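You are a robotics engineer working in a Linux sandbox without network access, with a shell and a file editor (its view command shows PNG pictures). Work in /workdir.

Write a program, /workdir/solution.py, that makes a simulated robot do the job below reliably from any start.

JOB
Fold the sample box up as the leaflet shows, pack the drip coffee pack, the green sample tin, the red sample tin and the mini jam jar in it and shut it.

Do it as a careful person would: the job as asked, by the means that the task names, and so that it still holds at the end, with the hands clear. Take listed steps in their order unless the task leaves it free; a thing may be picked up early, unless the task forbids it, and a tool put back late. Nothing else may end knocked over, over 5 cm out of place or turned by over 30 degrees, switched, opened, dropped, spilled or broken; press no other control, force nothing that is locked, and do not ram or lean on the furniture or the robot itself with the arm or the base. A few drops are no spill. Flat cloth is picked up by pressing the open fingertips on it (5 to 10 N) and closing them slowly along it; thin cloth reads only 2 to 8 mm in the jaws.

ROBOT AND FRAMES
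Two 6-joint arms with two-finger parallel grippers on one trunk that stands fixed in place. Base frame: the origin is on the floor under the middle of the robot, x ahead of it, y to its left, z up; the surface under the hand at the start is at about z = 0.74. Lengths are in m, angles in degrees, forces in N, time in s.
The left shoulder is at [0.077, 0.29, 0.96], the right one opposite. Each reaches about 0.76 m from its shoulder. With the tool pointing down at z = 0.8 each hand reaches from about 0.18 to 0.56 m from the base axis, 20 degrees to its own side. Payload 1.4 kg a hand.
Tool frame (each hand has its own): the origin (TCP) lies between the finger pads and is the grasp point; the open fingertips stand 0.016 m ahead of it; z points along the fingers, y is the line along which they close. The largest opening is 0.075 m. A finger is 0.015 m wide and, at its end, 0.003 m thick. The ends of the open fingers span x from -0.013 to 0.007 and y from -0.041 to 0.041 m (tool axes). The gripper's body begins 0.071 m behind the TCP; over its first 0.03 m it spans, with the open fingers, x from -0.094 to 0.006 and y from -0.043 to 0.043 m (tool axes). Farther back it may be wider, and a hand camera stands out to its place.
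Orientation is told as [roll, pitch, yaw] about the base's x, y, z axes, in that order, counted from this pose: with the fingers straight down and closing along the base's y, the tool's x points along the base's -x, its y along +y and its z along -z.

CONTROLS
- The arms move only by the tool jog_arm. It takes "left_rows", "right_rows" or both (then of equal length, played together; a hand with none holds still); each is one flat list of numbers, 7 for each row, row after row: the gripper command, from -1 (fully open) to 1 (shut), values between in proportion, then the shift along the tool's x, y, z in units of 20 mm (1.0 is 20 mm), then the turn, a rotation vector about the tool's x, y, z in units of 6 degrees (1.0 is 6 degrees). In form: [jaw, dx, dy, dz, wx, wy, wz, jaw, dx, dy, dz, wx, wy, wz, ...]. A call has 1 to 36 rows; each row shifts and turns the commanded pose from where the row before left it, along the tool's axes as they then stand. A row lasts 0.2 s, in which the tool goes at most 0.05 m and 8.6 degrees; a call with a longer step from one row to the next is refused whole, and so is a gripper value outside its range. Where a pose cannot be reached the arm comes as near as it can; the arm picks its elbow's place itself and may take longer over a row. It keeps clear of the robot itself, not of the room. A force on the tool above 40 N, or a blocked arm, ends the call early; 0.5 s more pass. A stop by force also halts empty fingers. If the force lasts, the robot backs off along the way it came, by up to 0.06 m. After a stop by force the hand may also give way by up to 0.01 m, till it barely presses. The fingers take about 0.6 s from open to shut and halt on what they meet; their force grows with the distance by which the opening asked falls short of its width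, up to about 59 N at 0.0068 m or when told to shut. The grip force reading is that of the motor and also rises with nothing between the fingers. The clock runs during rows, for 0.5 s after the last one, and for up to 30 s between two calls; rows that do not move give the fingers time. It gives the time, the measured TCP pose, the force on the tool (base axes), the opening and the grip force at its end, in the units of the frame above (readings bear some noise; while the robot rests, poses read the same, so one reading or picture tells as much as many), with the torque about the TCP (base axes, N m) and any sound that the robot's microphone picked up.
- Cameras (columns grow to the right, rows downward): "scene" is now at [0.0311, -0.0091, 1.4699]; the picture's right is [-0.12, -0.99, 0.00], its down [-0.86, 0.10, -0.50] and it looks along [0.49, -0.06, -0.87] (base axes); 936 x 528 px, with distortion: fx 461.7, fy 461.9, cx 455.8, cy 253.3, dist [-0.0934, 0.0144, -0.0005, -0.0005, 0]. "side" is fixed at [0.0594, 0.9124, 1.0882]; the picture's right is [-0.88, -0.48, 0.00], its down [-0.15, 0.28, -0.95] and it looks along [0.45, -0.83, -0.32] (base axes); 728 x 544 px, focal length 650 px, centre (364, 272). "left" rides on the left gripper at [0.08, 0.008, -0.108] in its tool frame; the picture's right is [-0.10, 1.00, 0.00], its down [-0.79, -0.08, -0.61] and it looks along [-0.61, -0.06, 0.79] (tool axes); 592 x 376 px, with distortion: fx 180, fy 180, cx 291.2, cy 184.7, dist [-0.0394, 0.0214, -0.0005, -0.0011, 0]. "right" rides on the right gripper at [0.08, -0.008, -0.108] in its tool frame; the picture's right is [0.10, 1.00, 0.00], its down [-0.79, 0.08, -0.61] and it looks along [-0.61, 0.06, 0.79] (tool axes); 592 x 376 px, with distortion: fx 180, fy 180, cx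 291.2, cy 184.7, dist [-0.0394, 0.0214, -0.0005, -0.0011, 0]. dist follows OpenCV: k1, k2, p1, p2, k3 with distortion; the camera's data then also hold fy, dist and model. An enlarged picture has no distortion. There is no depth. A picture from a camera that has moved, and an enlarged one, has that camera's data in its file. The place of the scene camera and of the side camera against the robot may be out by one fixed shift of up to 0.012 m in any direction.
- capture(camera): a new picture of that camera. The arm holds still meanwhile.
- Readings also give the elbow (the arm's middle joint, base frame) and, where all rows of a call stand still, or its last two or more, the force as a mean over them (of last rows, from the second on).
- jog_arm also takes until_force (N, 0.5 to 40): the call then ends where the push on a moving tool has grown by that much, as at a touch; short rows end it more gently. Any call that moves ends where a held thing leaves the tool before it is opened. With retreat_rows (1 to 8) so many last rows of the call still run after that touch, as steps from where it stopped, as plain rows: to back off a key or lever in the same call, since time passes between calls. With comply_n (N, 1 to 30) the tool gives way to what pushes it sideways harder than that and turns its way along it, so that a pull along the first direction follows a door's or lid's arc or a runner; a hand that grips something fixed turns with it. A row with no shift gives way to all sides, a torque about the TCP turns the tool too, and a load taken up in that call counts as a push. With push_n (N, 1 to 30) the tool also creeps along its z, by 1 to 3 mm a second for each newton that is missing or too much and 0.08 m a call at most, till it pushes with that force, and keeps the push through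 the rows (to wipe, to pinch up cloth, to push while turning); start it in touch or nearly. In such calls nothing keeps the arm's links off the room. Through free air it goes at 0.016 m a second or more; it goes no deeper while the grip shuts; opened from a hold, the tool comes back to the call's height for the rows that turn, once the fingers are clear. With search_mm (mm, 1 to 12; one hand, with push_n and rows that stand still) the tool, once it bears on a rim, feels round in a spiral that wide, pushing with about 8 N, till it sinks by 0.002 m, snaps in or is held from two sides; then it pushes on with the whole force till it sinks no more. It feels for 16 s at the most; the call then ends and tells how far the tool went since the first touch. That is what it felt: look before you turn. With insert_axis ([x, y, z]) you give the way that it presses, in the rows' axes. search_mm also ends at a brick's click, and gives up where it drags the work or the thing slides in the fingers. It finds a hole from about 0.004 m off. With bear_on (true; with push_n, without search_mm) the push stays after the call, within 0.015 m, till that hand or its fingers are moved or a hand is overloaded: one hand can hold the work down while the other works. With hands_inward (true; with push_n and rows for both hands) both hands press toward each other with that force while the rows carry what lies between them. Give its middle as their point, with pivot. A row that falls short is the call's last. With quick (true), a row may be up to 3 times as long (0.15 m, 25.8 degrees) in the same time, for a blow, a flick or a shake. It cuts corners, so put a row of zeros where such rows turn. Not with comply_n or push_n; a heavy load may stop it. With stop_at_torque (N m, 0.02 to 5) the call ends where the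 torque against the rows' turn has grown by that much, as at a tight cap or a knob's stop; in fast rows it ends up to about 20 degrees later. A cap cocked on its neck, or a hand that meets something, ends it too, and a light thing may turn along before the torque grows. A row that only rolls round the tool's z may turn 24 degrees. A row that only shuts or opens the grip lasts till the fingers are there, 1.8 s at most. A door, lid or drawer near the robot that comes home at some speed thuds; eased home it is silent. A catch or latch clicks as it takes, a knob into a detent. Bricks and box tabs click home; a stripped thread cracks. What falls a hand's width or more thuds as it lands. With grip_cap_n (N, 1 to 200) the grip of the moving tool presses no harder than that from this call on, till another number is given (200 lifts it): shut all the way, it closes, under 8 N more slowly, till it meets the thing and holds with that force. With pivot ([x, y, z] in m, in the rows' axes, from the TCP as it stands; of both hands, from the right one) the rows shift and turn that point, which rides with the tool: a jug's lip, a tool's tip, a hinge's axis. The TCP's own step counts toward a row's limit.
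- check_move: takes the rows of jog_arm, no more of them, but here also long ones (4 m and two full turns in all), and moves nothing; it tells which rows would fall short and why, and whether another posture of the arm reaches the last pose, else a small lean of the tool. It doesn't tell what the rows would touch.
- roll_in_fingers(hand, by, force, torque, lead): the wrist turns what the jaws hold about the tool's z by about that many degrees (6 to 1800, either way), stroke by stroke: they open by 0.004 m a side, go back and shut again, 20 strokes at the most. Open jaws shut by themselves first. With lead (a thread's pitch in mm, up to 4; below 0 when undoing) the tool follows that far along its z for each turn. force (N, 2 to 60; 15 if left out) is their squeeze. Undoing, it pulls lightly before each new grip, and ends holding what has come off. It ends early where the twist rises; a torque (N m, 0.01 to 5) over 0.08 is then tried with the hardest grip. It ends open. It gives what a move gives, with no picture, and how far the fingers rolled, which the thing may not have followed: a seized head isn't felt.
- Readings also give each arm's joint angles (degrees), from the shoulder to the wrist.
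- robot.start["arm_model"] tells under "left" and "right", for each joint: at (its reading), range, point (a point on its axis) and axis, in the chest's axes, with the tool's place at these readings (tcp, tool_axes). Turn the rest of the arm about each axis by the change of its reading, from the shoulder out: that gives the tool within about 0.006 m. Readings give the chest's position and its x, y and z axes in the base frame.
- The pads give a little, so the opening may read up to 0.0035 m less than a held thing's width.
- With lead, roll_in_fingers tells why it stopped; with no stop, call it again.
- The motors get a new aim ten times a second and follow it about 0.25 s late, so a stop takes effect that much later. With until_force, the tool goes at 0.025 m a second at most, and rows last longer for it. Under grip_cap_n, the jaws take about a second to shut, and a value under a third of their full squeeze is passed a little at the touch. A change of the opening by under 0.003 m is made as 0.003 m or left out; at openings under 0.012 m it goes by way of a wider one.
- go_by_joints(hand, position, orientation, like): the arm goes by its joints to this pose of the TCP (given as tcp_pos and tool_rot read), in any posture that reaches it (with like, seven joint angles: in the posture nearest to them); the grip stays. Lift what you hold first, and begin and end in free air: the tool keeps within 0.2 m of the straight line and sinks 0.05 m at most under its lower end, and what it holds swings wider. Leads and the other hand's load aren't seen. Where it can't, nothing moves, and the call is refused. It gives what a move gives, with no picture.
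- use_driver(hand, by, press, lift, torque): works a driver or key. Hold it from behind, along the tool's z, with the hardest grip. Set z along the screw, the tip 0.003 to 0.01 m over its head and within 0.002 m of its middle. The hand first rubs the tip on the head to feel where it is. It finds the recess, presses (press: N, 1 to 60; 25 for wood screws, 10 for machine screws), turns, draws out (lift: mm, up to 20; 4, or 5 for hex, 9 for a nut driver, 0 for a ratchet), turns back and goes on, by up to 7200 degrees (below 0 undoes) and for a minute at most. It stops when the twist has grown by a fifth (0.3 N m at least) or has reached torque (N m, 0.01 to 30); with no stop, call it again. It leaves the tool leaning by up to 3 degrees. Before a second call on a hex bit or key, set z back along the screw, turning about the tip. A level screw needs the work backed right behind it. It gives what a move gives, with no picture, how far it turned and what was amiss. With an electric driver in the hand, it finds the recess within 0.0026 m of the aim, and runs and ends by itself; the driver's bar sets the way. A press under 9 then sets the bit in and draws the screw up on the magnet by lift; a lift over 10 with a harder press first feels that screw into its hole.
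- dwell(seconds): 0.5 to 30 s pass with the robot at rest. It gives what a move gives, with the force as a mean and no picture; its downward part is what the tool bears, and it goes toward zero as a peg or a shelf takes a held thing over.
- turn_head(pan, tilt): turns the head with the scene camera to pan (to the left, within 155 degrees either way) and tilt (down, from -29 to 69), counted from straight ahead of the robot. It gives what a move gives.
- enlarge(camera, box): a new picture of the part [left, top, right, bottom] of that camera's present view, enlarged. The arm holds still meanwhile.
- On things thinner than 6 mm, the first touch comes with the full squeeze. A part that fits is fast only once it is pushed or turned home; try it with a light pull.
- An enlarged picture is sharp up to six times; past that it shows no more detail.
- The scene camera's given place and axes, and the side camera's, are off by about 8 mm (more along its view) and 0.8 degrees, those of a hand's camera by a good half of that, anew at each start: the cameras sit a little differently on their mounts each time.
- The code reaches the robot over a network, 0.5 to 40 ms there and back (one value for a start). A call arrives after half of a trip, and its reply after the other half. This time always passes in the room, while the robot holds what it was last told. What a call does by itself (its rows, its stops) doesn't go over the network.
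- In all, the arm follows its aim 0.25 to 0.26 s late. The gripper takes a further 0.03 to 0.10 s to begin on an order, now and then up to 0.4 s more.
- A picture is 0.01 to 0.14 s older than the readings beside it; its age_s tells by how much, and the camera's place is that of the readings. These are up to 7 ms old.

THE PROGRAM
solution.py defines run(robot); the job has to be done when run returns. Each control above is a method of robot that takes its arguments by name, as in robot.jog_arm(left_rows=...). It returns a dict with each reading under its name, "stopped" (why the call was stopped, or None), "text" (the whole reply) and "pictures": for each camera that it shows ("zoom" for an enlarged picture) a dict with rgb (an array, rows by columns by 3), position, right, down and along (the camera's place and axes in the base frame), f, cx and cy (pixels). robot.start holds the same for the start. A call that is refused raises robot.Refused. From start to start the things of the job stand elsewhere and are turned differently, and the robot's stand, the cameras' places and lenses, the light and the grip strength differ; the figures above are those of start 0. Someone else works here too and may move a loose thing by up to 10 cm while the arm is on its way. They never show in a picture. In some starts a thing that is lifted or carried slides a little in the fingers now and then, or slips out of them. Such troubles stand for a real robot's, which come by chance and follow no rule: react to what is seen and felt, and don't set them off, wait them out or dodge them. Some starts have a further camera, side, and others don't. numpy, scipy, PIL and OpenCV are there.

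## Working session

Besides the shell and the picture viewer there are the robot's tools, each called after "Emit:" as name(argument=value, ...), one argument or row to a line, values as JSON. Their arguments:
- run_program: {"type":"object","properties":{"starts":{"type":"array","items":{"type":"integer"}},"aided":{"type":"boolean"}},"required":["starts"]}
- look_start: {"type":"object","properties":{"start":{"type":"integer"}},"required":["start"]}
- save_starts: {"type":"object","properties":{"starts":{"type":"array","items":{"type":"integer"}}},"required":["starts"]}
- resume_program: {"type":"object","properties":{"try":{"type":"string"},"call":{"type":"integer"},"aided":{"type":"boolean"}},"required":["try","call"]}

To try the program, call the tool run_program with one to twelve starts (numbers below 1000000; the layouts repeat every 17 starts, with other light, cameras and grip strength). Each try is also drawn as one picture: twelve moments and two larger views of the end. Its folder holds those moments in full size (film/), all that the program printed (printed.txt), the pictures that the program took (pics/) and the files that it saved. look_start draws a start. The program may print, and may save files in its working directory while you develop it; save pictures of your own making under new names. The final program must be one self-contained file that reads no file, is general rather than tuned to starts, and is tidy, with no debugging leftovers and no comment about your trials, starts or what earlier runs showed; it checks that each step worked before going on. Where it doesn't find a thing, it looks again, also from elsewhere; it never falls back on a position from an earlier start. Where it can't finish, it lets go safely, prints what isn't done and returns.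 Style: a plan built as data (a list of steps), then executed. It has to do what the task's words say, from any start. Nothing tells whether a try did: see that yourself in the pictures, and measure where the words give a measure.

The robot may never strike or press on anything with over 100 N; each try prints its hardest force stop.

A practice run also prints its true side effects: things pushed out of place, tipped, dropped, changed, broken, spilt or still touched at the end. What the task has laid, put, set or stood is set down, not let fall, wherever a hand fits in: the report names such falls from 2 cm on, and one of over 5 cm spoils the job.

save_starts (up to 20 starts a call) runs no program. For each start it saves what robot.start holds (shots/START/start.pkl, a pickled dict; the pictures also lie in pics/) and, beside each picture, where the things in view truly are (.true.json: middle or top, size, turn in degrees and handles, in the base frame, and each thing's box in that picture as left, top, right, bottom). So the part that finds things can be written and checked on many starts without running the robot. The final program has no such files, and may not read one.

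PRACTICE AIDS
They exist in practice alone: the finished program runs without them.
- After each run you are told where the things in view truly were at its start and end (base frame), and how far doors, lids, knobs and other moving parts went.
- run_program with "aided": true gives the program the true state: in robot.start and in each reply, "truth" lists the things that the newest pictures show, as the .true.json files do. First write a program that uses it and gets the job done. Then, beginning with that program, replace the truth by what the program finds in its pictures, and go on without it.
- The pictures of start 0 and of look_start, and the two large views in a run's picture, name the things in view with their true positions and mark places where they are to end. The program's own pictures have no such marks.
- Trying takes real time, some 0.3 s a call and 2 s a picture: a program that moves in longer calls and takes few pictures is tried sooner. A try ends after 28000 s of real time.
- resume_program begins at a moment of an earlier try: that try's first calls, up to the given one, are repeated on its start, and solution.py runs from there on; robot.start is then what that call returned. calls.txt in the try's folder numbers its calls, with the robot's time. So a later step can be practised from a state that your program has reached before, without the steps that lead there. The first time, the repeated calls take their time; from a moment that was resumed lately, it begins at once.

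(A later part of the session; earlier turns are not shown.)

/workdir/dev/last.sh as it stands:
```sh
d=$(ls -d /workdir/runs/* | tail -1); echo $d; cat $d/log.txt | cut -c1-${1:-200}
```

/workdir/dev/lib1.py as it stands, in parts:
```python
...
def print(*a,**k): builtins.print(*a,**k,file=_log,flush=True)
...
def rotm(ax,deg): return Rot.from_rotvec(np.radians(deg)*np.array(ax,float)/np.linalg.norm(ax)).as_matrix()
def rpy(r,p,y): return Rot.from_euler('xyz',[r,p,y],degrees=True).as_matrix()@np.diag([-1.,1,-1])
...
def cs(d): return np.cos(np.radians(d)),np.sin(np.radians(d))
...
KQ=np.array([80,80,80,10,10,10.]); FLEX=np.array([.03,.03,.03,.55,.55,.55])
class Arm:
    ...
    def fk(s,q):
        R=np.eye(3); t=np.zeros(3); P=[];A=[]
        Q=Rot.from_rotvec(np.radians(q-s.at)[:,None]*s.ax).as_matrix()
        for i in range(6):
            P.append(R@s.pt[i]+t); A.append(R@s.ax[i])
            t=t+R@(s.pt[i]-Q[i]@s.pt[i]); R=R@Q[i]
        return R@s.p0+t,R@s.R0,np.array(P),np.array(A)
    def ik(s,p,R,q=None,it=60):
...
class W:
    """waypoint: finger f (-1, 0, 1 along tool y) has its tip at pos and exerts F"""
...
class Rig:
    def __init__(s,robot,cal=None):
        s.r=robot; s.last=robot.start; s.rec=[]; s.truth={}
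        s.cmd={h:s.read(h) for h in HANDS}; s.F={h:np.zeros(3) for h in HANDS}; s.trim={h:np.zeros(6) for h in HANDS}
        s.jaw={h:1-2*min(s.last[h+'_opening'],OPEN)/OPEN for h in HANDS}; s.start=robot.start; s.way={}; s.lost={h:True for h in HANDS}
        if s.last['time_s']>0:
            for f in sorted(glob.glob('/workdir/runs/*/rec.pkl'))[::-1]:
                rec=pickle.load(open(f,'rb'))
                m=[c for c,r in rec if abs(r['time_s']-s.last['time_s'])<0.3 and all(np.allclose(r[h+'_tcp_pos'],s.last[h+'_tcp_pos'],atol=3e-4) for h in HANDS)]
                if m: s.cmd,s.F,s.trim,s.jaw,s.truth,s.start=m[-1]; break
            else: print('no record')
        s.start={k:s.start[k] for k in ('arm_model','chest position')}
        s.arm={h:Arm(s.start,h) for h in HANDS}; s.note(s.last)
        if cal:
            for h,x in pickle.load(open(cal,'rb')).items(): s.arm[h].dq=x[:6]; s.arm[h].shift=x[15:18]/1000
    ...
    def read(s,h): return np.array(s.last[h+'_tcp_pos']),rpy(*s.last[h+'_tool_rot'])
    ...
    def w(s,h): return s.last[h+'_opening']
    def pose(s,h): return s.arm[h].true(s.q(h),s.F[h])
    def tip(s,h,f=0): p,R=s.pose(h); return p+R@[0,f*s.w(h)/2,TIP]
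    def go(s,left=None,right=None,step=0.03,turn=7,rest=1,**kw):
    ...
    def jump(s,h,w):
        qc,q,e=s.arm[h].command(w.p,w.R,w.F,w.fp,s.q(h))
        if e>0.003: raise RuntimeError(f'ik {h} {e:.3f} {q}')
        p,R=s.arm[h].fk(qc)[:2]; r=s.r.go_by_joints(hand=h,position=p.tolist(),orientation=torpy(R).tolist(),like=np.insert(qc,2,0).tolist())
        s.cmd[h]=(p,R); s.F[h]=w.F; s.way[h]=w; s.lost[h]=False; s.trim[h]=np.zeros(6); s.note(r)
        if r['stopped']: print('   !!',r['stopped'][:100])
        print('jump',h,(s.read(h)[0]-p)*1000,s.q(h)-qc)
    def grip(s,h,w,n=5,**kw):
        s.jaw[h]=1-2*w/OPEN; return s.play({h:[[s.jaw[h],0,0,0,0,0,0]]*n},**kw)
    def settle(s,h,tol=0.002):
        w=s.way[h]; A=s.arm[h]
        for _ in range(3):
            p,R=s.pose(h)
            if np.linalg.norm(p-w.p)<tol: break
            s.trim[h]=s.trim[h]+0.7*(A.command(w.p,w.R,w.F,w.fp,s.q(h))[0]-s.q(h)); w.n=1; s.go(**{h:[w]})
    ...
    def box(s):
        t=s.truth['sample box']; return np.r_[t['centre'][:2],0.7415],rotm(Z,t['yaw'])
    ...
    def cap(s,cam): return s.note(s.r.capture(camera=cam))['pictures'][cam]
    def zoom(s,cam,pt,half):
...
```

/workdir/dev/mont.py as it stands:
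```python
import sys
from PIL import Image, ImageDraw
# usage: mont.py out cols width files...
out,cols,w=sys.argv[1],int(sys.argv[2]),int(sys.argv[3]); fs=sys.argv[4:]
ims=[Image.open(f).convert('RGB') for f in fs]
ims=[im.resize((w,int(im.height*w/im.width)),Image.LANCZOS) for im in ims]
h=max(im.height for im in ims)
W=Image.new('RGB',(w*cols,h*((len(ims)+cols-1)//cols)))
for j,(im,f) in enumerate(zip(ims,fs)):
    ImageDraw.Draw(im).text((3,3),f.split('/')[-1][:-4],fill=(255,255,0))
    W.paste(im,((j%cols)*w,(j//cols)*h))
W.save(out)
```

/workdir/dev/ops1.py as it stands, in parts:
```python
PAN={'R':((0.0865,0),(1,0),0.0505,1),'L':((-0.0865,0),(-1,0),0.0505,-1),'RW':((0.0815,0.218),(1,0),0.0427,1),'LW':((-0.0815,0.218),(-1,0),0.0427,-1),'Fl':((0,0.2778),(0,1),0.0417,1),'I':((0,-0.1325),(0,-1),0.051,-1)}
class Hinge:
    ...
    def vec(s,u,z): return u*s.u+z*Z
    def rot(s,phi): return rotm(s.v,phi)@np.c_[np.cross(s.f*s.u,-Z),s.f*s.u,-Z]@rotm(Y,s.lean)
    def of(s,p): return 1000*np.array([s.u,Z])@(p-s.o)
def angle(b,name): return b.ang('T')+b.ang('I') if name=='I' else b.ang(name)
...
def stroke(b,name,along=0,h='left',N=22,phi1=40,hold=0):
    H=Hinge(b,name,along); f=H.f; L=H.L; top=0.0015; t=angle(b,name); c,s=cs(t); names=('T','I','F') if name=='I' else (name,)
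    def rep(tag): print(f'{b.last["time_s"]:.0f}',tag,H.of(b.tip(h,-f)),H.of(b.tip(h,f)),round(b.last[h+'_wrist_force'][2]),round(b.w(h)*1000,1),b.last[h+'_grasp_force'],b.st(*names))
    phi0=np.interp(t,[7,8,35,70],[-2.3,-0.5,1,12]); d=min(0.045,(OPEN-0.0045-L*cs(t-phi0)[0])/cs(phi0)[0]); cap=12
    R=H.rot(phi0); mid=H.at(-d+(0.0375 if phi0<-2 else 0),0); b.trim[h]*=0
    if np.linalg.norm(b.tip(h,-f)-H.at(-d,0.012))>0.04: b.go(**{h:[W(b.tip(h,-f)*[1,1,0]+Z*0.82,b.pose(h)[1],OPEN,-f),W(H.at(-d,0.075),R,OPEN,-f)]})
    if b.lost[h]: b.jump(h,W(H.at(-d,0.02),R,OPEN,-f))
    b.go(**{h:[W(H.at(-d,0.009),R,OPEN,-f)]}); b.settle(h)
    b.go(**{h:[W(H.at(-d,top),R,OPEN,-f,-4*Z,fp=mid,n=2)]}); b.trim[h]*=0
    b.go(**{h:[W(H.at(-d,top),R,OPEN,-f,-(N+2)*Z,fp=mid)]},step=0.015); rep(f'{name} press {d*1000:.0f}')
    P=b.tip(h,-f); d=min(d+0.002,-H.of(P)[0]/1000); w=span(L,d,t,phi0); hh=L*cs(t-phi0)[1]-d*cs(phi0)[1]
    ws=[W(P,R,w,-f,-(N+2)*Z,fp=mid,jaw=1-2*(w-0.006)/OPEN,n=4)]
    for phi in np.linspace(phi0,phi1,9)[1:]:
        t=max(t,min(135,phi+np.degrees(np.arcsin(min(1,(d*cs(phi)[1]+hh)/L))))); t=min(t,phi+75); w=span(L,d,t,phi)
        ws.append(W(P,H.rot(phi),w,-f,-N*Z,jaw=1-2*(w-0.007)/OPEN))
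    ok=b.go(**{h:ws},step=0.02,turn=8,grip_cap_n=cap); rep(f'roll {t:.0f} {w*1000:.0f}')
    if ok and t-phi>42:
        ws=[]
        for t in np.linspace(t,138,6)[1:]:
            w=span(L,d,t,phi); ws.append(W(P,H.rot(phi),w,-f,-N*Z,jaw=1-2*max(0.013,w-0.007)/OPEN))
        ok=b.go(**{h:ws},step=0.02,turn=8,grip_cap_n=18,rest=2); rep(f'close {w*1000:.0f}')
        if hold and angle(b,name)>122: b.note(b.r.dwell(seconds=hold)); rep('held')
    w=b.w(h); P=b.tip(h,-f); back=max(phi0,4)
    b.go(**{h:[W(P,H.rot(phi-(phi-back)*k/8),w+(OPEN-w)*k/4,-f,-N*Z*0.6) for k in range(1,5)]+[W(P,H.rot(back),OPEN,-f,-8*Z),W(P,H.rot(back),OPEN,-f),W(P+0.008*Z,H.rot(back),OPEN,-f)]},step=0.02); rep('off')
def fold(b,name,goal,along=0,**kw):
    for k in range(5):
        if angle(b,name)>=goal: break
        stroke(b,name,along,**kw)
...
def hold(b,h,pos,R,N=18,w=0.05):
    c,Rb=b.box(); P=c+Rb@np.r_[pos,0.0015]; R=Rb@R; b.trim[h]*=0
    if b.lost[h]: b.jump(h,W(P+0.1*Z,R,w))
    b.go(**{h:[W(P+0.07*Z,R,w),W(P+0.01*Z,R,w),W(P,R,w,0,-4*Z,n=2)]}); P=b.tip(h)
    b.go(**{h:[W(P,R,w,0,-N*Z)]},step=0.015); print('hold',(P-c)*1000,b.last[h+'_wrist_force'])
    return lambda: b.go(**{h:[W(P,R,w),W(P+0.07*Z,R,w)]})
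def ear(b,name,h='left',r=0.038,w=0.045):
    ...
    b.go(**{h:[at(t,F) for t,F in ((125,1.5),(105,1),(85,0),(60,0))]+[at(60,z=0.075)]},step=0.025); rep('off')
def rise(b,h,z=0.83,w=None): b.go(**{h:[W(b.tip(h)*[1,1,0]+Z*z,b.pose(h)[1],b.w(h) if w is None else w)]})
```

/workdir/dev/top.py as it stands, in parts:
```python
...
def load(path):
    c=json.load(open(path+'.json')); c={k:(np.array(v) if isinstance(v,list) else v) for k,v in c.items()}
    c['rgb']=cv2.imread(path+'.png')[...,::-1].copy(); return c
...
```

```bash
cd /workdir; cat > /tmp/a.py <<'E'
import os,pickle,sys; os.chdir('/tmp')
exec(open('/workdir/dev/lib1.py').read()); print=builtins.print
for run,t0,t1 in (('028',128,168),('027',63,82)):
  rec=pickle.load(open(glob.glob(f'/workdir/runs/{run}*/rec.pkl')[0],'rb')); A=Arm(rec[0][0][5],'left')
  for (cmd,F,trim,jaw,truth,st),r in rec:
    if t0<r['time_s']<t1:
        q=np.array(r['left_joint angles'])[[0,1,3,4,5,6]]; qc,e=A.ik(*cmd['left'],q); p,R,P,Ax=A.fk(q)
        tau=KQ*np.radians(qc-q); J=np.r_[np.cross(Ax,p-P).T,Ax.T]; Wr=-np.linalg.solve(J.T,tau)
        print(f"{r['time_s']:.0f}",q.round(),'dq',qc-q,'F',np.array(r['left_wrist_force']),'calc',Wr[:3],'T',np.round(r['left_ft_torque'],1),F['left'][2])
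E
python /tmp/a.py | cut -c1-175
```

```text
129 [ 25.  14. 146.  10.  77. -62.] dq [-0.1  1.7  0.6 -1.1 -0.4 -0.1] F [-1.3  1.   8.6] calc [-3.   0.6 11.8] T [ 0.  -0.2  0. ] -4.0
130 [ 25.  15. 146.  10.  77. -62.] dq [ 0.   4.5  2.6  1.7 -0.1  0.2] F [-2.1 -1.3 24.3] calc [-2.4  1.4 28.9] T [ 0.1 -0.2  0. ] -24.0
133 [ 15.  48.  98.  68.  65. -76.] dq [ -0.3   4.4  -0.1 -16.8   2.5  -3. ] F [-2.3 -1.4 22.5] calc [-9.3  0.9 23.5] T [ 0.1 -0.2 -0. ] -22.0
136 [ 22.  14. 141.  21.  73. -64.] dq [ 0.2 -0.7  0.1  0.3  0.6  0.3] F [ 1.   0.1 -1.7] calc [ 3.7  0.1 -3.6] T [-0.  0.  0.] 0.0
137 [ 23.  14. 142.  15.  75. -64.] dq [ 0.5  0.5  0.2 -0.3  0.5  0.6] F [0.2 0.2 1.8] calc [0.6 3.5 3.2] T [-0.   0.1 -0. ] 0.0
138 [ 24.  15. 143.  15.  75. -64.] dq [ 0.5  0.3  0.2 -0.4  0.5  0.7] F [ 0.7 -0.3  1.3] calc [1.3 3.1 2.6] T [-0.  0.  0.] 0.0
139 [ 24.  16. 143.  14.  76. -63.] dq [ 0.1  1.8  0.9 -0.8 -0.4  0.1] F [-1.6 -0.5 10.5] calc [-1.1  1.1 11.6] T [ 0.1 -0.2  0. ] -4.0
141 [ 24.  17. 143.  15.  76. -63.] dq [-0.3  4.7  3.1  4.5 -1.9  0.7] F [-0.7 -0.2 24.1] calc [-1.7 -1.4 26.6] T [ 0.1 -0.9  0. ] -24.0
145 [ 15.  48.  97.  70.  64. -75.] dq [ 0.  -0.   0.1  0.   0.  -0. ] F [ 1.2 -0.6 -1.3] calc [ 0.8 -0.1 -0.1] T [0.  0.1 0. ] 0.0
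148 [ 23.  14. 143.  16.  74. -65.] dq [ 0.5 -1.9 -1.5  5.6 -0.1  1. ] F [ 0.9 -0.9 -0.4] calc [ -0.9   2.7 -17.7] T [-0.  0. -0.] 0.0
148 [ 22.  15. 138.  20.  75. -64.] dq [-0.2  0.5 -0.4  0.3  0.2  0.1] F [-2.3  0.4  0.9] calc [-4.7  0.6  1.4] T [-0.  -0.1 -0. ] 0.0
149 [ 22.  17. 138.  17.  75. -64.] dq [-0.3  0.4  0.1 -0.2  0.2 -0.1] F [ 1.  -0.2 -0.4] calc [-1.4 -1.   2.1] T [-0.   0.  -0.1] 0.0
150 [ 22.  18. 138.  17.  75. -64.] dq [-0.1  0.3  0.1 -0.2  0.4  0.1] F [ 0.1 -0.8  0.1] calc [-0.5 -0.1  1.8] T [0. 0. 0.] 0.0
151 [ 22.  19. 138.  17.  75. -64.] dq [ 0.   1.5  1.  -0.9  0.2  0.3] F [-2.7 -0.1  9.2] calc [0.5 0.5 9.7] T [ 0.  -0.3  0. ] -4.0
153 [ 22.  19. 139.  17.  75. -64.] dq [ 0.   4.8  3.3  4.  -1.   1.3] F [-0.8 -1.  23.2] calc [ 0.9  0.1 25.8] T [ 0.1 -0.9 -0. ] -24.0
156 [ 14.  52.  91.  69.  66. -76.] dq [ -0.4   4.9   1.1 -17.2   2.4  -3. ] F [-3.3  0.8 24.4] calc [-1.9 -0.8 24.4] T [-0.1 -0.2  0. ] -22.0
158 [ 14.  55.  87.  71.  65. -76.] dq [ -0.3   5.1   0.8 -19.8   3.2  -3.7] F [ 1.   0.2 22.7] calc [-3.2 -0.3 25.5] T [ 0.1  0.4 -0.1] -22.0
164 [ 14.  55.  87.  70.  65. -76.] dq [ -0.2   5.1   0.8 -19.7   3.2  -3.7] F [ 0.6 -0.9 22.8] calc [-3.2 -0.  25.4] T [ 0.1  0.3 -0.1] -22.0
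167 [ 21.  18. 136.  23.  74. -64.] dq [ 0.2 -0.6  0.2  0.   0.3  0.2] F [ 0.8 -0.1 -0.9] calc [ 4.1  0.  -2.5] T [-0.1 -0.  -0. ] 0.0
167 [ 21.  18. 136.  23.  74. -64.] dq [ 0.2 -0.6  0.2  0.   0.3  0.2] F [ 0.8 -0.1 -0.9] calc [ 4.1  0.  -2.5] T [-0.1 -0.  -0. ] 0.0
167 [ 21.  18. 136.  23.  74. -64.] dq [ 0.2 -0.6  0.2  0.   0.3  0.2] F [ 0.8 -0.1 -0.9] calc [ 4.1  0.  -2.5] T [-0.1 -0.  -0. ] 0.0
64 [ 29.  55.  77.  49.  88. -60.] dq [-0.1  7.2  3.3 -4.4 -4.7 -0.5] F [-3.8  0.1 23.2] calc [-0.8 -0.  24.6] T [-0.  -0.8 -0.1] -24.0
68 [ 40.  34. 126. -16. 114. -56.] dq [ 0.1  0.   0.  -0.   0.   0.1] F [ 1.  -0.5  0.4] calc [0.5 0.2 0. ] T [ 0.  -0.1  0. ] 0.0
71 [ 30.  50.  84.  44.  90. -60.] dq [-0.1 -0.5 -1.2 -0.1  1.   0.5] F [-1.5  0.1  0.3] calc [-8.   4.3 -2.6] T [ 0.  -0.   0.1] 0.0
72 [ 30.  49.  83.  46.  90. -60.] dq [-0.1 -0.6  0.   0.2 -0.3  0.3] F [ 3.2 -3.  -2.3] calc [ 2.5 -1.6 -1.7] T [0. 0. 0.] 0.0
72 [ 30.  49.  84.  45.  90. -59.] dq [-0.2  0.5  0.1 -0.1 -0.3  0.2] F [ 0.5 -0.5  0.3] calc [-2.   0.5  1.6] T [ 0. -0.  0.] 0.0
74 [ 30.  50.  84.  45.  89. -59.] dq [-0.1  0.4 -0.  -0.1 -0.1  0.1] F [0.7 0.  0.1] calc [-2.   0.7  1.1] T [ 0.   0.  -0.1] 0.0
75 [ 30.  50.  84.  44.  89. -59.] dq [-0.1  1.9  0.5 -1.6 -0.5  0.1] F [-1.4  0.1  6.2] calc [-3.5  1.5  6.5] T [0.  0.2 0. ] -4.0
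76 [ 30.  51.  84.  43.  89. -59.] dq [-0.1  6.5  2.8 -7.7 -2.5 -0.1] F [-1.4  1.6 23.7] calc [-0.9  0.2 24.8] T [ 0.1  0.9 -0. ] -24.0
79 [ 41.  34. 129. -15. 113. -54.] dq [-0.   5.8  3.6  9.4 -9.9  2.9] F [-0.2  0.5 19.2] calc [ 0.7 -1.8 23.4] T [-0.  0.  0.] -22.0
81 [ 42.  35. 132. -20. 113. -53.] dq [  0.5   5.7   3.4  11.7 -10.7   3.7] F [ 1.1 -0.7 19.3] calc [ 2.2  0.9 22.3] T [0.1 0.  0.1] -22.0
```

```bash
cd /workdir; python - <<'E'
s=open('dev/ops1.py').read()
a=s.index('def ear'); e=s.index('def rise')
s=s[:a]+'''def ear(b,name,r=0.034,w=0.045):
    c,Rb=b.box(); s=1 if name[0]=='R' else -1; e=1 if name[1]=='B' else -1; h='left' if e>0 else 'right'
    o=c+Rb@[s*0.0865,e*0.076,0]; u=Rb@[0,e,0]; n=Rb@[-s,0,0]; R=Rb@rpy(0,-30*(e<0),90); f=-np.sign(R[:,1]@n); R=rotm(np.cross(n,Z),6)@R; lead=0.0065 if e>0 else 0.016
    def at(U,N,FU=0,FN=0,z=0.01): return W(o+(U+lead)*u+N*n+z*Z,R,w,f,FU*u+FN*n)
    def rep(tag): print(f'{b.last["time_s"]:.0f}',tag,1000*np.array([u,n,Z])@(b.tip(h,f)-o-lead*u),b.st(name,name[0]))
    b.trim[h]*=0
    if b.lost[h] or Rot.from_matrix(R.T@b.pose(h)[1]).magnitude()>1: b.jump(h,at(r,-0.022,z=0.09))
    b.go(**{h:[at(r,-0.022,z=0.07),at(r,-0.02,z=0.013)]}); b.settle(h,0.004); rep('near'); b.trim[h]*=0
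    b.go(**{h:[at(r,-0.005)]+[at(r*cs(t)[0],r*cs(t)[1],-2.2*cs(t)[1],2.2*cs(t)[0]) for t in range(15,91,15)]},step=0.02); rep(90)
    b.go(**{h:[at(-0.011,r,-2.2),at(-0.022,r-0.001,-2.5),at(-0.034,r-0.003,-3,-0.5),at(-0.036,r-0.003,-4.5,-1)]},step=0.02,rest=15); rep(135)
    b.go(**{h:[at(-0.025,r,-1.5),at(-0.005,r,-0.5),at(0.018,r),at(0.02,r,z=0.07)]},step=0.025); rep('off')
'''+s[e:]
s=s.replace("for phi in np.linspace(phi0,phi1,9)[1:]:","for phi in phi0+(phi1-phi0)*np.array([.06,.17,.3,.43,.56,.68,.79,.88,.95,.985,1]):")
s=s.replace("-4*Z,fp=mid,n=2)]}); b.trim[h]*=0\n    b.go(**{h:[W(H.at(-d,top),R,OPEN,-f,-(N+2)*Z,fp=mid)]},step=0.015)","-7*Z,fp=H.at(0.0375-d,0),n=2),W(H.at(-d,top),R,OPEN,-f,-(N+2)*Z,fp=mid,n=3)]}); b.trim[h]*=0")
s=s.replace("""    if b.lost[h]: b.jump(h,W(P+0.1*Z,R,w))
    b.go(**{h:[W(P+0.07*Z""","""    if b.lost[h] or Rot.from_matrix(R.T@b.pose(h)[1]).magnitude()>1: b.jump(h,W(P+0.1*Z,R,w))
    b.go(**{h:[W(P+0.07*Z""")
open('dev/ops1.py','w').write(s)
E
cat > /tmp/body.py <<'E'
def run(robot):
    b=Rig(robot,'/workdir/runs/021_start12/cal.pkl'); c,Rb=b.box()
    rise(b,'left')
    up=hold(b,'left',(0,0.11),rpy(0,0,90),w=0.075,N=20)
    ear(b,'RFe'); ear(b,'LFe'); b.zoom('side',b.box()[0],0.15)
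    up(); up=hold(b,'right',(0,-0.15),rpy(0,-28,90),w=0.075,N=20)
    ear(b,'RBe'); ear(b,'LBe'); up()
    b.go(right=[W([0.3,-0.2,0.9],rpy(0,0,30))])
    b.cap('left'); b.zoom('side',b.box()[0],0.15); print(b.st())
E
cat dev/lib1.py dev/ops1.py /tmp/body.py > solution.py; python dev/mock.py 12 0.4 0.18; grep -n '16[6-9]\.' runs/028_start12/calls.txt
```

```text
ok 61.00000000000001
91:91 166.7 s jog_arm
92:92 166.8 s capture
93:93 166.8 s enlarge
94:94 168.1 s jog_arm
95:95 169.3 s go_by_joints
```

```bash
cd /workdir; sed -i "s/up=hold(b,'left',(0,0.11),rpy(0,0,90)/up=hold(b,'left',(0,0.135),rpy(0,0,0)/" /tmp/body.py; cat dev/lib1.py dev/ops1.py /tmp/body.py > solution.py; python dev/mock.py 12 0.4 0.18
```

```text
ok 60.70000000000001
```

Emit:
resume_program(
  try="028_start12",
  call=94,
  aided=true,
)

```text
start 12: the program crashed; ended at 168 s after 0 calls; force stops 1, the hardest at 40 N; side effects: none; picture: runs/029_start12/film.png
truly, at the start (base frame, m): sample box middle [0.353, 0.104, 0.741], turned 1.0 degrees; drip coffee pack middle [0.291, -0.306, 0.754], turned -16.0 degrees; sample box inside top [0.353, 0.105, 0.743], turned 1.0 degrees; sample tin middle [0.35, -0.15, 0.754], turned 6.0 degrees; sample tin middle [0.428, -0.322, 0.754], turned -27.0 degrees; mini jam jar middle [0.236, -0.138, 0.757], turned -81.0 degrees; sample box left front ear middle [0.244, -0.004, 0.741], turned to -0.0 degrees (shut 90.0, open 0.0); sample box left side middle [0.242, 0.101, 0.741], turned to 0.0 degrees (shut 90.0, open 0.0); sample box front wall middle [0.356, -0.001, 0.741], turned to -0.0 degrees (shut 90.0, open 0.0); sample box wall top middle [0.356, -0.029, 0.741], turned to -0.0 degrees (shut 90.0, open 0.0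); sample box inner wall middle [0.357, -0.057, 0.741], turned to -0.0 degrees (shut 90.0, open 0.0); sample box left back ear middle [0.24, 0.205, 0.741], turned to 0.0 degrees (shut 90.0, open 0.0); sample box back wall middle [0.351, 0.208, 0.741], turned to -0.0 degrees (shut 90.0, open 0.0); sample box right front ear middle [0.467, 0.001, 0.741], turned to -0.0 degrees (shut 90.0, open 0.0); sample box right side middle [0.465, 0.106, 0.741], turned to 0.0 degrees (shut 90.0, open 0.0); sample box right back ear middle [0.463, 0.21, 0.741], turned to 0.0 degrees (shut 90.0, open 0.0)
truly, at the end (base frame, m): sample box middle [0.4, 0.18, 0.742], turned 2.0 degrees; drip coffee pack middle [0.291, -0.306, 0.754], turned -16.0 degrees; sample box inside top [0.4, 0.182, 0.743], turned 2.0 degrees; sample tin middle [0.35, -0.15, 0.754], turned 6.0 degrees; sample tin middle [0.428, -0.322, 0.754], turned -27.0 degrees; mini jam jar middle [0.236, -0.138, 0.757], turned -81.0 degrees; sample box left side middle [0.309, 0.178, 0.766], turned to 78.9 degrees (shut 90.0, open 0.0); sample box left back ear middle [0.306, 0.282, 0.766], turned to -1.1 degrees (shut 90.0, open 0.0); sample box left front ear middle [0.311, 0.073, 0.766], turned to -1.0 degrees (shut 90.0, open 0.0); sample box back wall middle [0.398, 0.285, 0.742], turned to -0.0 degrees (shut 90.0, open 0.0); sample box front wall middle [0.403, 0.076, 0.742], turned to 0.1 degrees (shut 90.0, open 0.0); sample box right side middle [0.491, 0.183, 0.766], turned to 79.5 degrees (shut 90.0, open 0.0); sample box left lid wing middle [0.294, 0.384, 0.742], turned to 0.0 degrees (shut 90.0, open 0.0); sample box wall top middle [0.404, 0.048, 0.742], turned to -0.0 degrees (shut 90.0, open 0.0);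 sample box right back ear middle [0.489, 0.287, 0.766], turned to -1.3 degrees (shut 90.0, open 0.0); sample box lid middle [0.395, 0.384, 0.741], turned to 0.0 degrees (shut 90.0, open 0.0)
truly, parts that move: sample box left front ear turns from 90 (shut) to 0 (open) degrees: -0 at the start, -3.1 to -0 on the way, -1 at the end; sample box left side turns from 90 (shut) to 0 (open) degrees: 0 at the start, 0 to 136 on the way, 78.9 at the end; sample box front wall turns from 90 (shut) to 0 (open) degrees: -0 at the start, -0 to 0.2 on the way, 0.1 at the end; sample box wall top turns from 90 (shut) to 0 (open) degrees: -0 at the start, -0 to -0 on the way, -0 at the end; sample box inner wall turns from 90 (shut) to 0 (open) degrees: -0 at the start, -0 to -0 on the way, -0 at the end; sample box left back ear turns from 90 (shut) to 0 (open) degrees: 0 at the start, -3 to 0 on the way, -1.1 at the end; sample box back wall turns from 90 (shut) to 0 (open) degrees: -0 at the start, -0 to -0 on the way, -0 at the end; sample box right front ear turns from 90 (shut) to 0 (open) degrees: -0 at the start, -1.3 to -0 on the way, -1.3 at the end
Traceback (most recent call last):
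  File "solution.py", line 200, in run
    b=Rig(robot,'/workdir/runs/021_start12/cal.pkl'); c,Rb=b.box()
  File "solution.py", line 62, in __init__
    m=[c for c,r in rec if abs(r['time_s']-s.last['time_s'])<0.3 and all(np.allclose(r[h+'_tcp_pos'],s.last[h+'_tcp_pos'],atol=3e-4) for h in HANDS)]
                               ~^^^^^^^^^^
KeyError: 'time_s'
```

```bash
cd /workdir; sh dev/last.sh 130 | head -70
```

```text
/workdir/runs/029_start12
```

```bash
cd /workdir; python - <<'E'
s=open('dev/lib1.py').read()
a=s.index("                m=[c for c,r in rec"); e=s.index("            else: print('no record')")
s=s[:a]+"""                m=[(abs(r.get('time_s',-9)-s.last['time_s']),i) for i,(c,r) in enumerate(rec) if abs(r.get('time_s',-9)-s.last['time_s'])<1.0 and all(np.allclose(r[h+'_tcp_pos'],s.last[h+'_tcp_pos'],atol=5e-3) for h in HANDS)]
                if m: s.cmd,s.F,s.trim,s.jaw,s.truth,s.start=rec[min(m)[1]][0]; print('resumed',f,min(m)); break
"""+s[e:]
open('dev/lib1.py','w').write(s)
E
rm -f runs/00*/rec.pkl runs/01*/rec.pkl runs/020*/rec.pkl; cat dev/lib1.py dev/ops1.py /tmp/body.py > solution.py; python dev/mock.py 12 0.4 0.18
```

```text
ok 60.70000000000001
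```

Emit:
resume_program(
  try="028_start12",
  call=94,
  aided=true,
)

```text
start 12: the program ran to its end; ended at 232 s after 33 calls; force stops 0; side effects: none; picture: runs/030_start12/film.png
truly, at the start (base frame, m): sample box middle [0.353, 0.104, 0.741], turned 1.0 degrees; drip coffee pack middle [0.291, -0.306, 0.754], turned -16.0 degrees; sample box inside top [0.353, 0.105, 0.743], turned 1.0 degrees; sample tin middle [0.35, -0.15, 0.754], turned 6.0 degrees; sample tin middle [0.428, -0.322, 0.754], turned -27.0 degrees; mini jam jar middle [0.236, -0.138, 0.757], turned -81.0 degrees; sample box left front ear middle [0.244, -0.004, 0.741], turned to -0.0 degrees (shut 90.0, open 0.0); sample box left side middle [0.242, 0.101, 0.741], turned to 0.0 degrees (shut 90.0, open 0.0); sample box front wall middle [0.356, -0.001, 0.741], turned to -0.0 degrees (shut 90.0, open 0.0); sample box wall top middle [0.356, -0.029, 0.741], turned to -0.0 degrees (shut 90.0, open 0.0); sample box inner wall middle [0.357, -0.057, 0.741], turned to -0.0 degrees (shut 90.0, open 0.0); sample box left back ear middle [0.24, 0.205, 0.741], turned to 0.0 degrees (shut 90.0, open 0.0); sample box back wall middle [0.351, 0.208, 0.741], turned to -0.0 degrees (shut 90.0, open 0.0); sample box right front ear middle [0.467, 0.001, 0.741], turned to -0.0 degrees (shut 90.0, open 0.0); sample box right side middle [0.465, 0.106, 0.741], turned to 0.0 degrees (shut 90.0, open 0.0); sample box right back ear middle [0.463, 0.21, 0.741], turned to 0.0 degrees (shut 90.0, open 0.0)
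truly, at the end (base frame, m): sample box middle [0.4, 0.18, 0.742], turned 2.0 degrees; drip coffee pack middle [0.291, -0.306, 0.754], turned -16.0 degrees; sample box inside top [0.4, 0.182, 0.743], turned 2.0 degrees; sample tin middle [0.35, -0.15, 0.754], turned 6.0 degrees; sample tin middle [0.428, -0.322, 0.754], turned -27.0 degrees; mini jam jar middle [0.236, -0.138, 0.757], turned -81.0 degrees; sample box left back ear middle [0.331, 0.256, 0.774], turned to 86.9 degrees (shut 90.0, open 0.0); sample box back wall middle [0.398, 0.285, 0.742], turned to 0.0 degrees (shut 90.0, open 0.0); sample box right back ear middle [0.465, 0.26, 0.774], turned to 86.7 degrees (shut 90.0, open 0.0); sample box left side middle [0.306, 0.178, 0.765], turned to 72.2 degrees (shut 90.0, open 0.0); sample box lid middle [0.395, 0.384, 0.741], turned to 0.0 degrees (shut 90.0, open 0.0); sample box left lid wing middle [0.294, 0.384, 0.742], turned to 0.0 degrees (shut 90.0, open 0.0); sample box right side middle [0.494, 0.183, 0.766], turned to 72.8 degrees (shut 90.0, open 0.0); sample box left front ear middle [0.336, 0.1, 0.774], turned to 83.6 degrees (shut 90.0, open 0.0); sample box right lid wing middle [0.496, 0.39, 0.742], turned to 0.0 degrees (shut 90.0, open 0.0); sample box right front ear middle [0.468, 0.105, 0.774], turned to 86.3 degrees (shut 90.0, open 0.0)
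truly, parts that move: sample box left front ear turns from 90 (shut) to 0 (open) degrees: -0 at the start, -1 to 148.2 on the way, 83.6 at the end; sample box left side turns from 90 (shut) to 0 (open) degrees: 0 at the start, 0 to 83.7 on the way, 72.2 at the end; sample box front wall turns from 90 (shut) to 0 (open) degrees: -0 at the start, -0.1 to 0.1 on the way, -0 at the end; sample box wall top turns from 90 (shut) to 0 (open) degrees: -0 at the start, -0.1 to 0.1 on the way, -0.1 at the end; sample box inner wall turns from 90 (shut) to 0 (open) degrees: -0 at the start, -0 to 0.1 on the way, 0.1 at the end; sample box left back ear turns from 90 (shut) to 0 (open) degrees: 0 at the start, -1.1 to 153.8 on the way, 86.9 at the end; sample box back wall turns from 90 (shut) to 0 (open) degrees: -0 at the start, -0.1 to 2.8 on the way, 0 at the end; sample box right front ear turns from 90 (shut) to 0 (open) degrees: -0 at the start, -1.2 to 153.1 on the way, 86.3 at the end
```

```bash
cd /workdir; sh dev/last.sh 130 | head -70
```

```text
/workdir/runs/030_start12
resumed /workdir/runs/028_start12/rec.pkl (0.0, 34)
jump left [-0.9 -0.8  0.2] [ 0.1 -0.4  0.4 -0.3 -0.1 -0.4]
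hold [ -3.4 134.9   3.7] [-3.0, -1.0, 18.7]
jump right [3.2 1.4 4.2] [-0.  -0.1 -0.6 -0.3  0.1  0. ]
176 near [ 33.1 -19.5  13.9] box 0.400 0.180 y2 t0 R=80 RFe=-1
179 90 [-8.9 32.9 18.7] box 0.400 0.181 y2 t3 R=79 RFe=93
183 135 [-65.   23.9  27.1] box 0.400 0.180 y2 t0 R=74 RFe=153
186 off [21.3 36.7 64.2] box 0.400 0.180 y2 t0 R=74 RFe=86
189 near [ 34.5 -19.8  13.5] box 0.400 0.180 y2 t0 L=79 LFe=-1
191 90 [-9.  36.6 17.8] box 0.400 0.180 y2 t1 L=84 LFe=93
195 135 [-60.6  29.1  25.6] box 0.400 0.180 y2 t0 L=74 LFe=148
198 off [20.6 31.3 66.4] box 0.400 0.180 y2 t0 L=74 LFe=84
hold [   1.6 -152.     5.9] [2.0, 2.0, 18.5]
jump left [-0.6 -2.   1.1] [ 0.2 -0.8  1.2 -1.  -0.1 -0.3]
206 near [ 34.2 -25.5  14.1] box 0.400 0.180 y2 t0 R=73 RBe=-1
209 90 [-4.3 34.2  9.4] box 0.400 0.180 y2 t0 R=81 RBe=99
213 135 [-55.1  26.   16.8] box 0.400 0.180 y2 t0 R=73 RBe=153
216 off [19.3 35.2 66.2] box 0.400 0.180 y2 t0 R=73 RBe=87
218 near [ 34.4 -23.1  11.3] box 0.400 0.180 y2 t0 L=74 LBe=-1
221 90 [-4.4 33.6 12.2] box 0.400 0.180 y2 t0 L=82 LBe=104
225 135 [-51.5  27.3  14. ] box 0.400 0.180 y2 t0 L=73 LBe=154
228 off [18.3 33.1 67.8] box 0.400 0.180 y2 t0 L=72 LBe=87
box 0.400 0.180 y2 t0 L=72 R=73 LFe=84 RFe=86 LBe=87 RBe=87
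```

```bash
cd /workdir; ls runs/030_start12/pics; python dev/mont.py m.png 2 700 $(ls runs/030_start12/pics/*zoom.png | tail -1) $(ls runs/030_start12/pics/*left.png | tail -1); tail -4 runs/030_start12/calls.txt
```

```text
138_side.json
138_side.png
139_zoom.json
139_zoom.png
158_left.json
158_left.png
159_zoom.json
159_zoom.png
124 229.7 s jog_arm
125 232.4 s jog_arm
126 232.4 s capture
127 232.5 s enlarge
```

View /workdir/m.png

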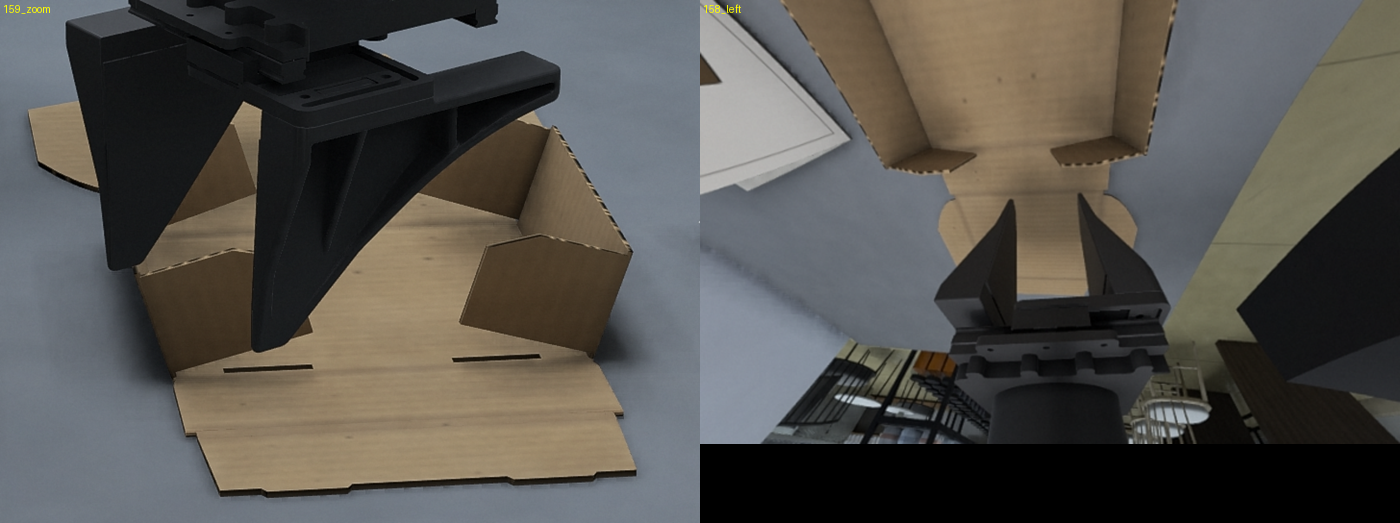

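```bash
cd /workdir; sed -i "s/'I':((0,-0.1325),(0,-1),0.051,-1)/'I':((0,-0.1294),(0,-1),0.054,-1),'F':((0,-0.079),(0,-1),0.052,-1)/" dev/ops1.py
cat >> dev/ops1.py <<'E'
def front(b,h='right',r=0.035,M=0.32):
    H=Hinge(b,'F',-0.015); f=H.f; a0=angle(b,'I')
    def rep(tag): print(f'{b.last["time_s"]:.0f}',tag,H.of(b.tip(h,-f)),H.of(b.tip(h,f)),round(b.w(h)*1000),b.last[h+'_grasp_force'],b.st('F','T','I','L','R','LFe','RFe'))
    def lead(t,a,psi,w,r=r,k=1):
        c,s=cs(t+a); F=k*M/(r+0.052*cs(a)[0])
        return W(H.at(0.052*cs(t)[0]+r*c+0.003*s,0.052*cs(t)[1]+r*s-0.003*c),H.rot(-psi),w,-f,H.vec(-F*s,F*c))
    def trail(u,z,psi,w,Fu,Fz): return W(H.at(u,z),H.rot(-psi),w,f,H.vec(Fu,Fz))
    e=0.052+0.054*cs(a0)[0]; R=H.rot(-45)
    b.jump(h,W(H.at(e+0.025,0.06),R,0.004))
    b.go(**{h:[W(H.at(e+0.015,0.03),R,0),W(H.at(e+0.005,0.004),R,0)]}); b.settle(h,0.003); rep('near'); b.trim[h]*=0
    b.go(**{h:[lead(0,a0,45,0,k=0),lead(3,a0+5,45,0,k=0.5)]},step=0.01); rep('touch')
    b.go(**{h:[lead(t,a0+10+t/6,45-t/8,0) for t in (10,20,30,40)]},step=0.01); rep(40)
    b.go(**{h:[lead(50,48,38,0.02),lead(60,52,38,0.045),lead(70,58,38,0.046),lead(78,64,38,0.046)]},step=0.01); rep(78); b.zoom('side',b.box()[0]-0.05*Y,0.12)
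    b.go(**{h:[trail(0.010,0.040,37,0.046,-3.5,-4),trail(0.005,0.039,33,0.045,-3,-6)]},step=0.01,rest=2); rep('up')
    b.go(**{h:[trail(0.004,0.039,25,0.043,-2,-8),trail(0.004,0.038,15,0.04,-1,-8)]},step=0.01,rest=2); rep('over'); b.zoom('side',b.box()[0]-0.05*Y,0.12)
    b.go(**{h:[trail(0.003,0.032,5,0.036,-1,-8),trail(0.003,0.025,0,0.032,-1,-7)]},step=0.01,rest=2); rep('down')
    b.go(**{h:[trail(0.003,0.017,0,0.024,0,-5),trail(0.002,0.012,0,0.016,0,-3)]},step=0.01,rest=2,grip_cap_n=25); rep('in')
    b.grip(h,0,1,grip_cap_n=40); rep('squeeze'); print(b.last['text'][-300:]); b.zoom('side',b.box()[0]-0.05*Y,0.12)
    b.go(**{h:[trail(0.012,0.012,0,0.035,0,0),trail(0.012,0.012,0,0.035,0,0),trail(0.012,0.08,0,0.035,0,0)]},step=0.02); rep('off')
E
cat > /tmp/body.py <<'E'
def run(robot):
    b=Rig(robot,'/workdir/runs/021_start12/cal.pkl'); c,Rb=b.box()
    H=Hinge(b,'I',-0.015); b.jump('left',W(H.at(0.02,0.09),H.rot(0))); b.cap('left')
    fold(b,'I',18,-0.015); print(b.st()); rise(b,'left',0.84)
    up=hold(b,'left',(0,0.022),rpy(0,-38,-90),w=0.0,N=22); b.cap('side')
    front(b); up(); b.zoom('side',b.box()[0],0.15); print(b.st())
E
cat dev/lib1.py dev/ops1.py /tmp/body.py > solution.py; python dev/mock.py 12 0.4 0.18
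```

```text
74 up [-37.5  47.5] [13.8 16.4] 60 0.1 box 0.400 0.180 y0 t0 L=0 R=0 LFe=-0 RFe=-0 F=-0 T=-0 I=-0
76 over [-34.2  19.3] [24.6  7. ] 60 0.1 box 0.400 0.180 y0 t0 L=0 R=0 LFe=-0 RFe=-0 F=-0 T=-0 I=-0
RuntimeError('ik right 1 0.013 [48.9 77.  27.  75.7 90.  49. ]') [('<module>', 37), ('run', 223), ('front', 214), ('go', 83)]
```

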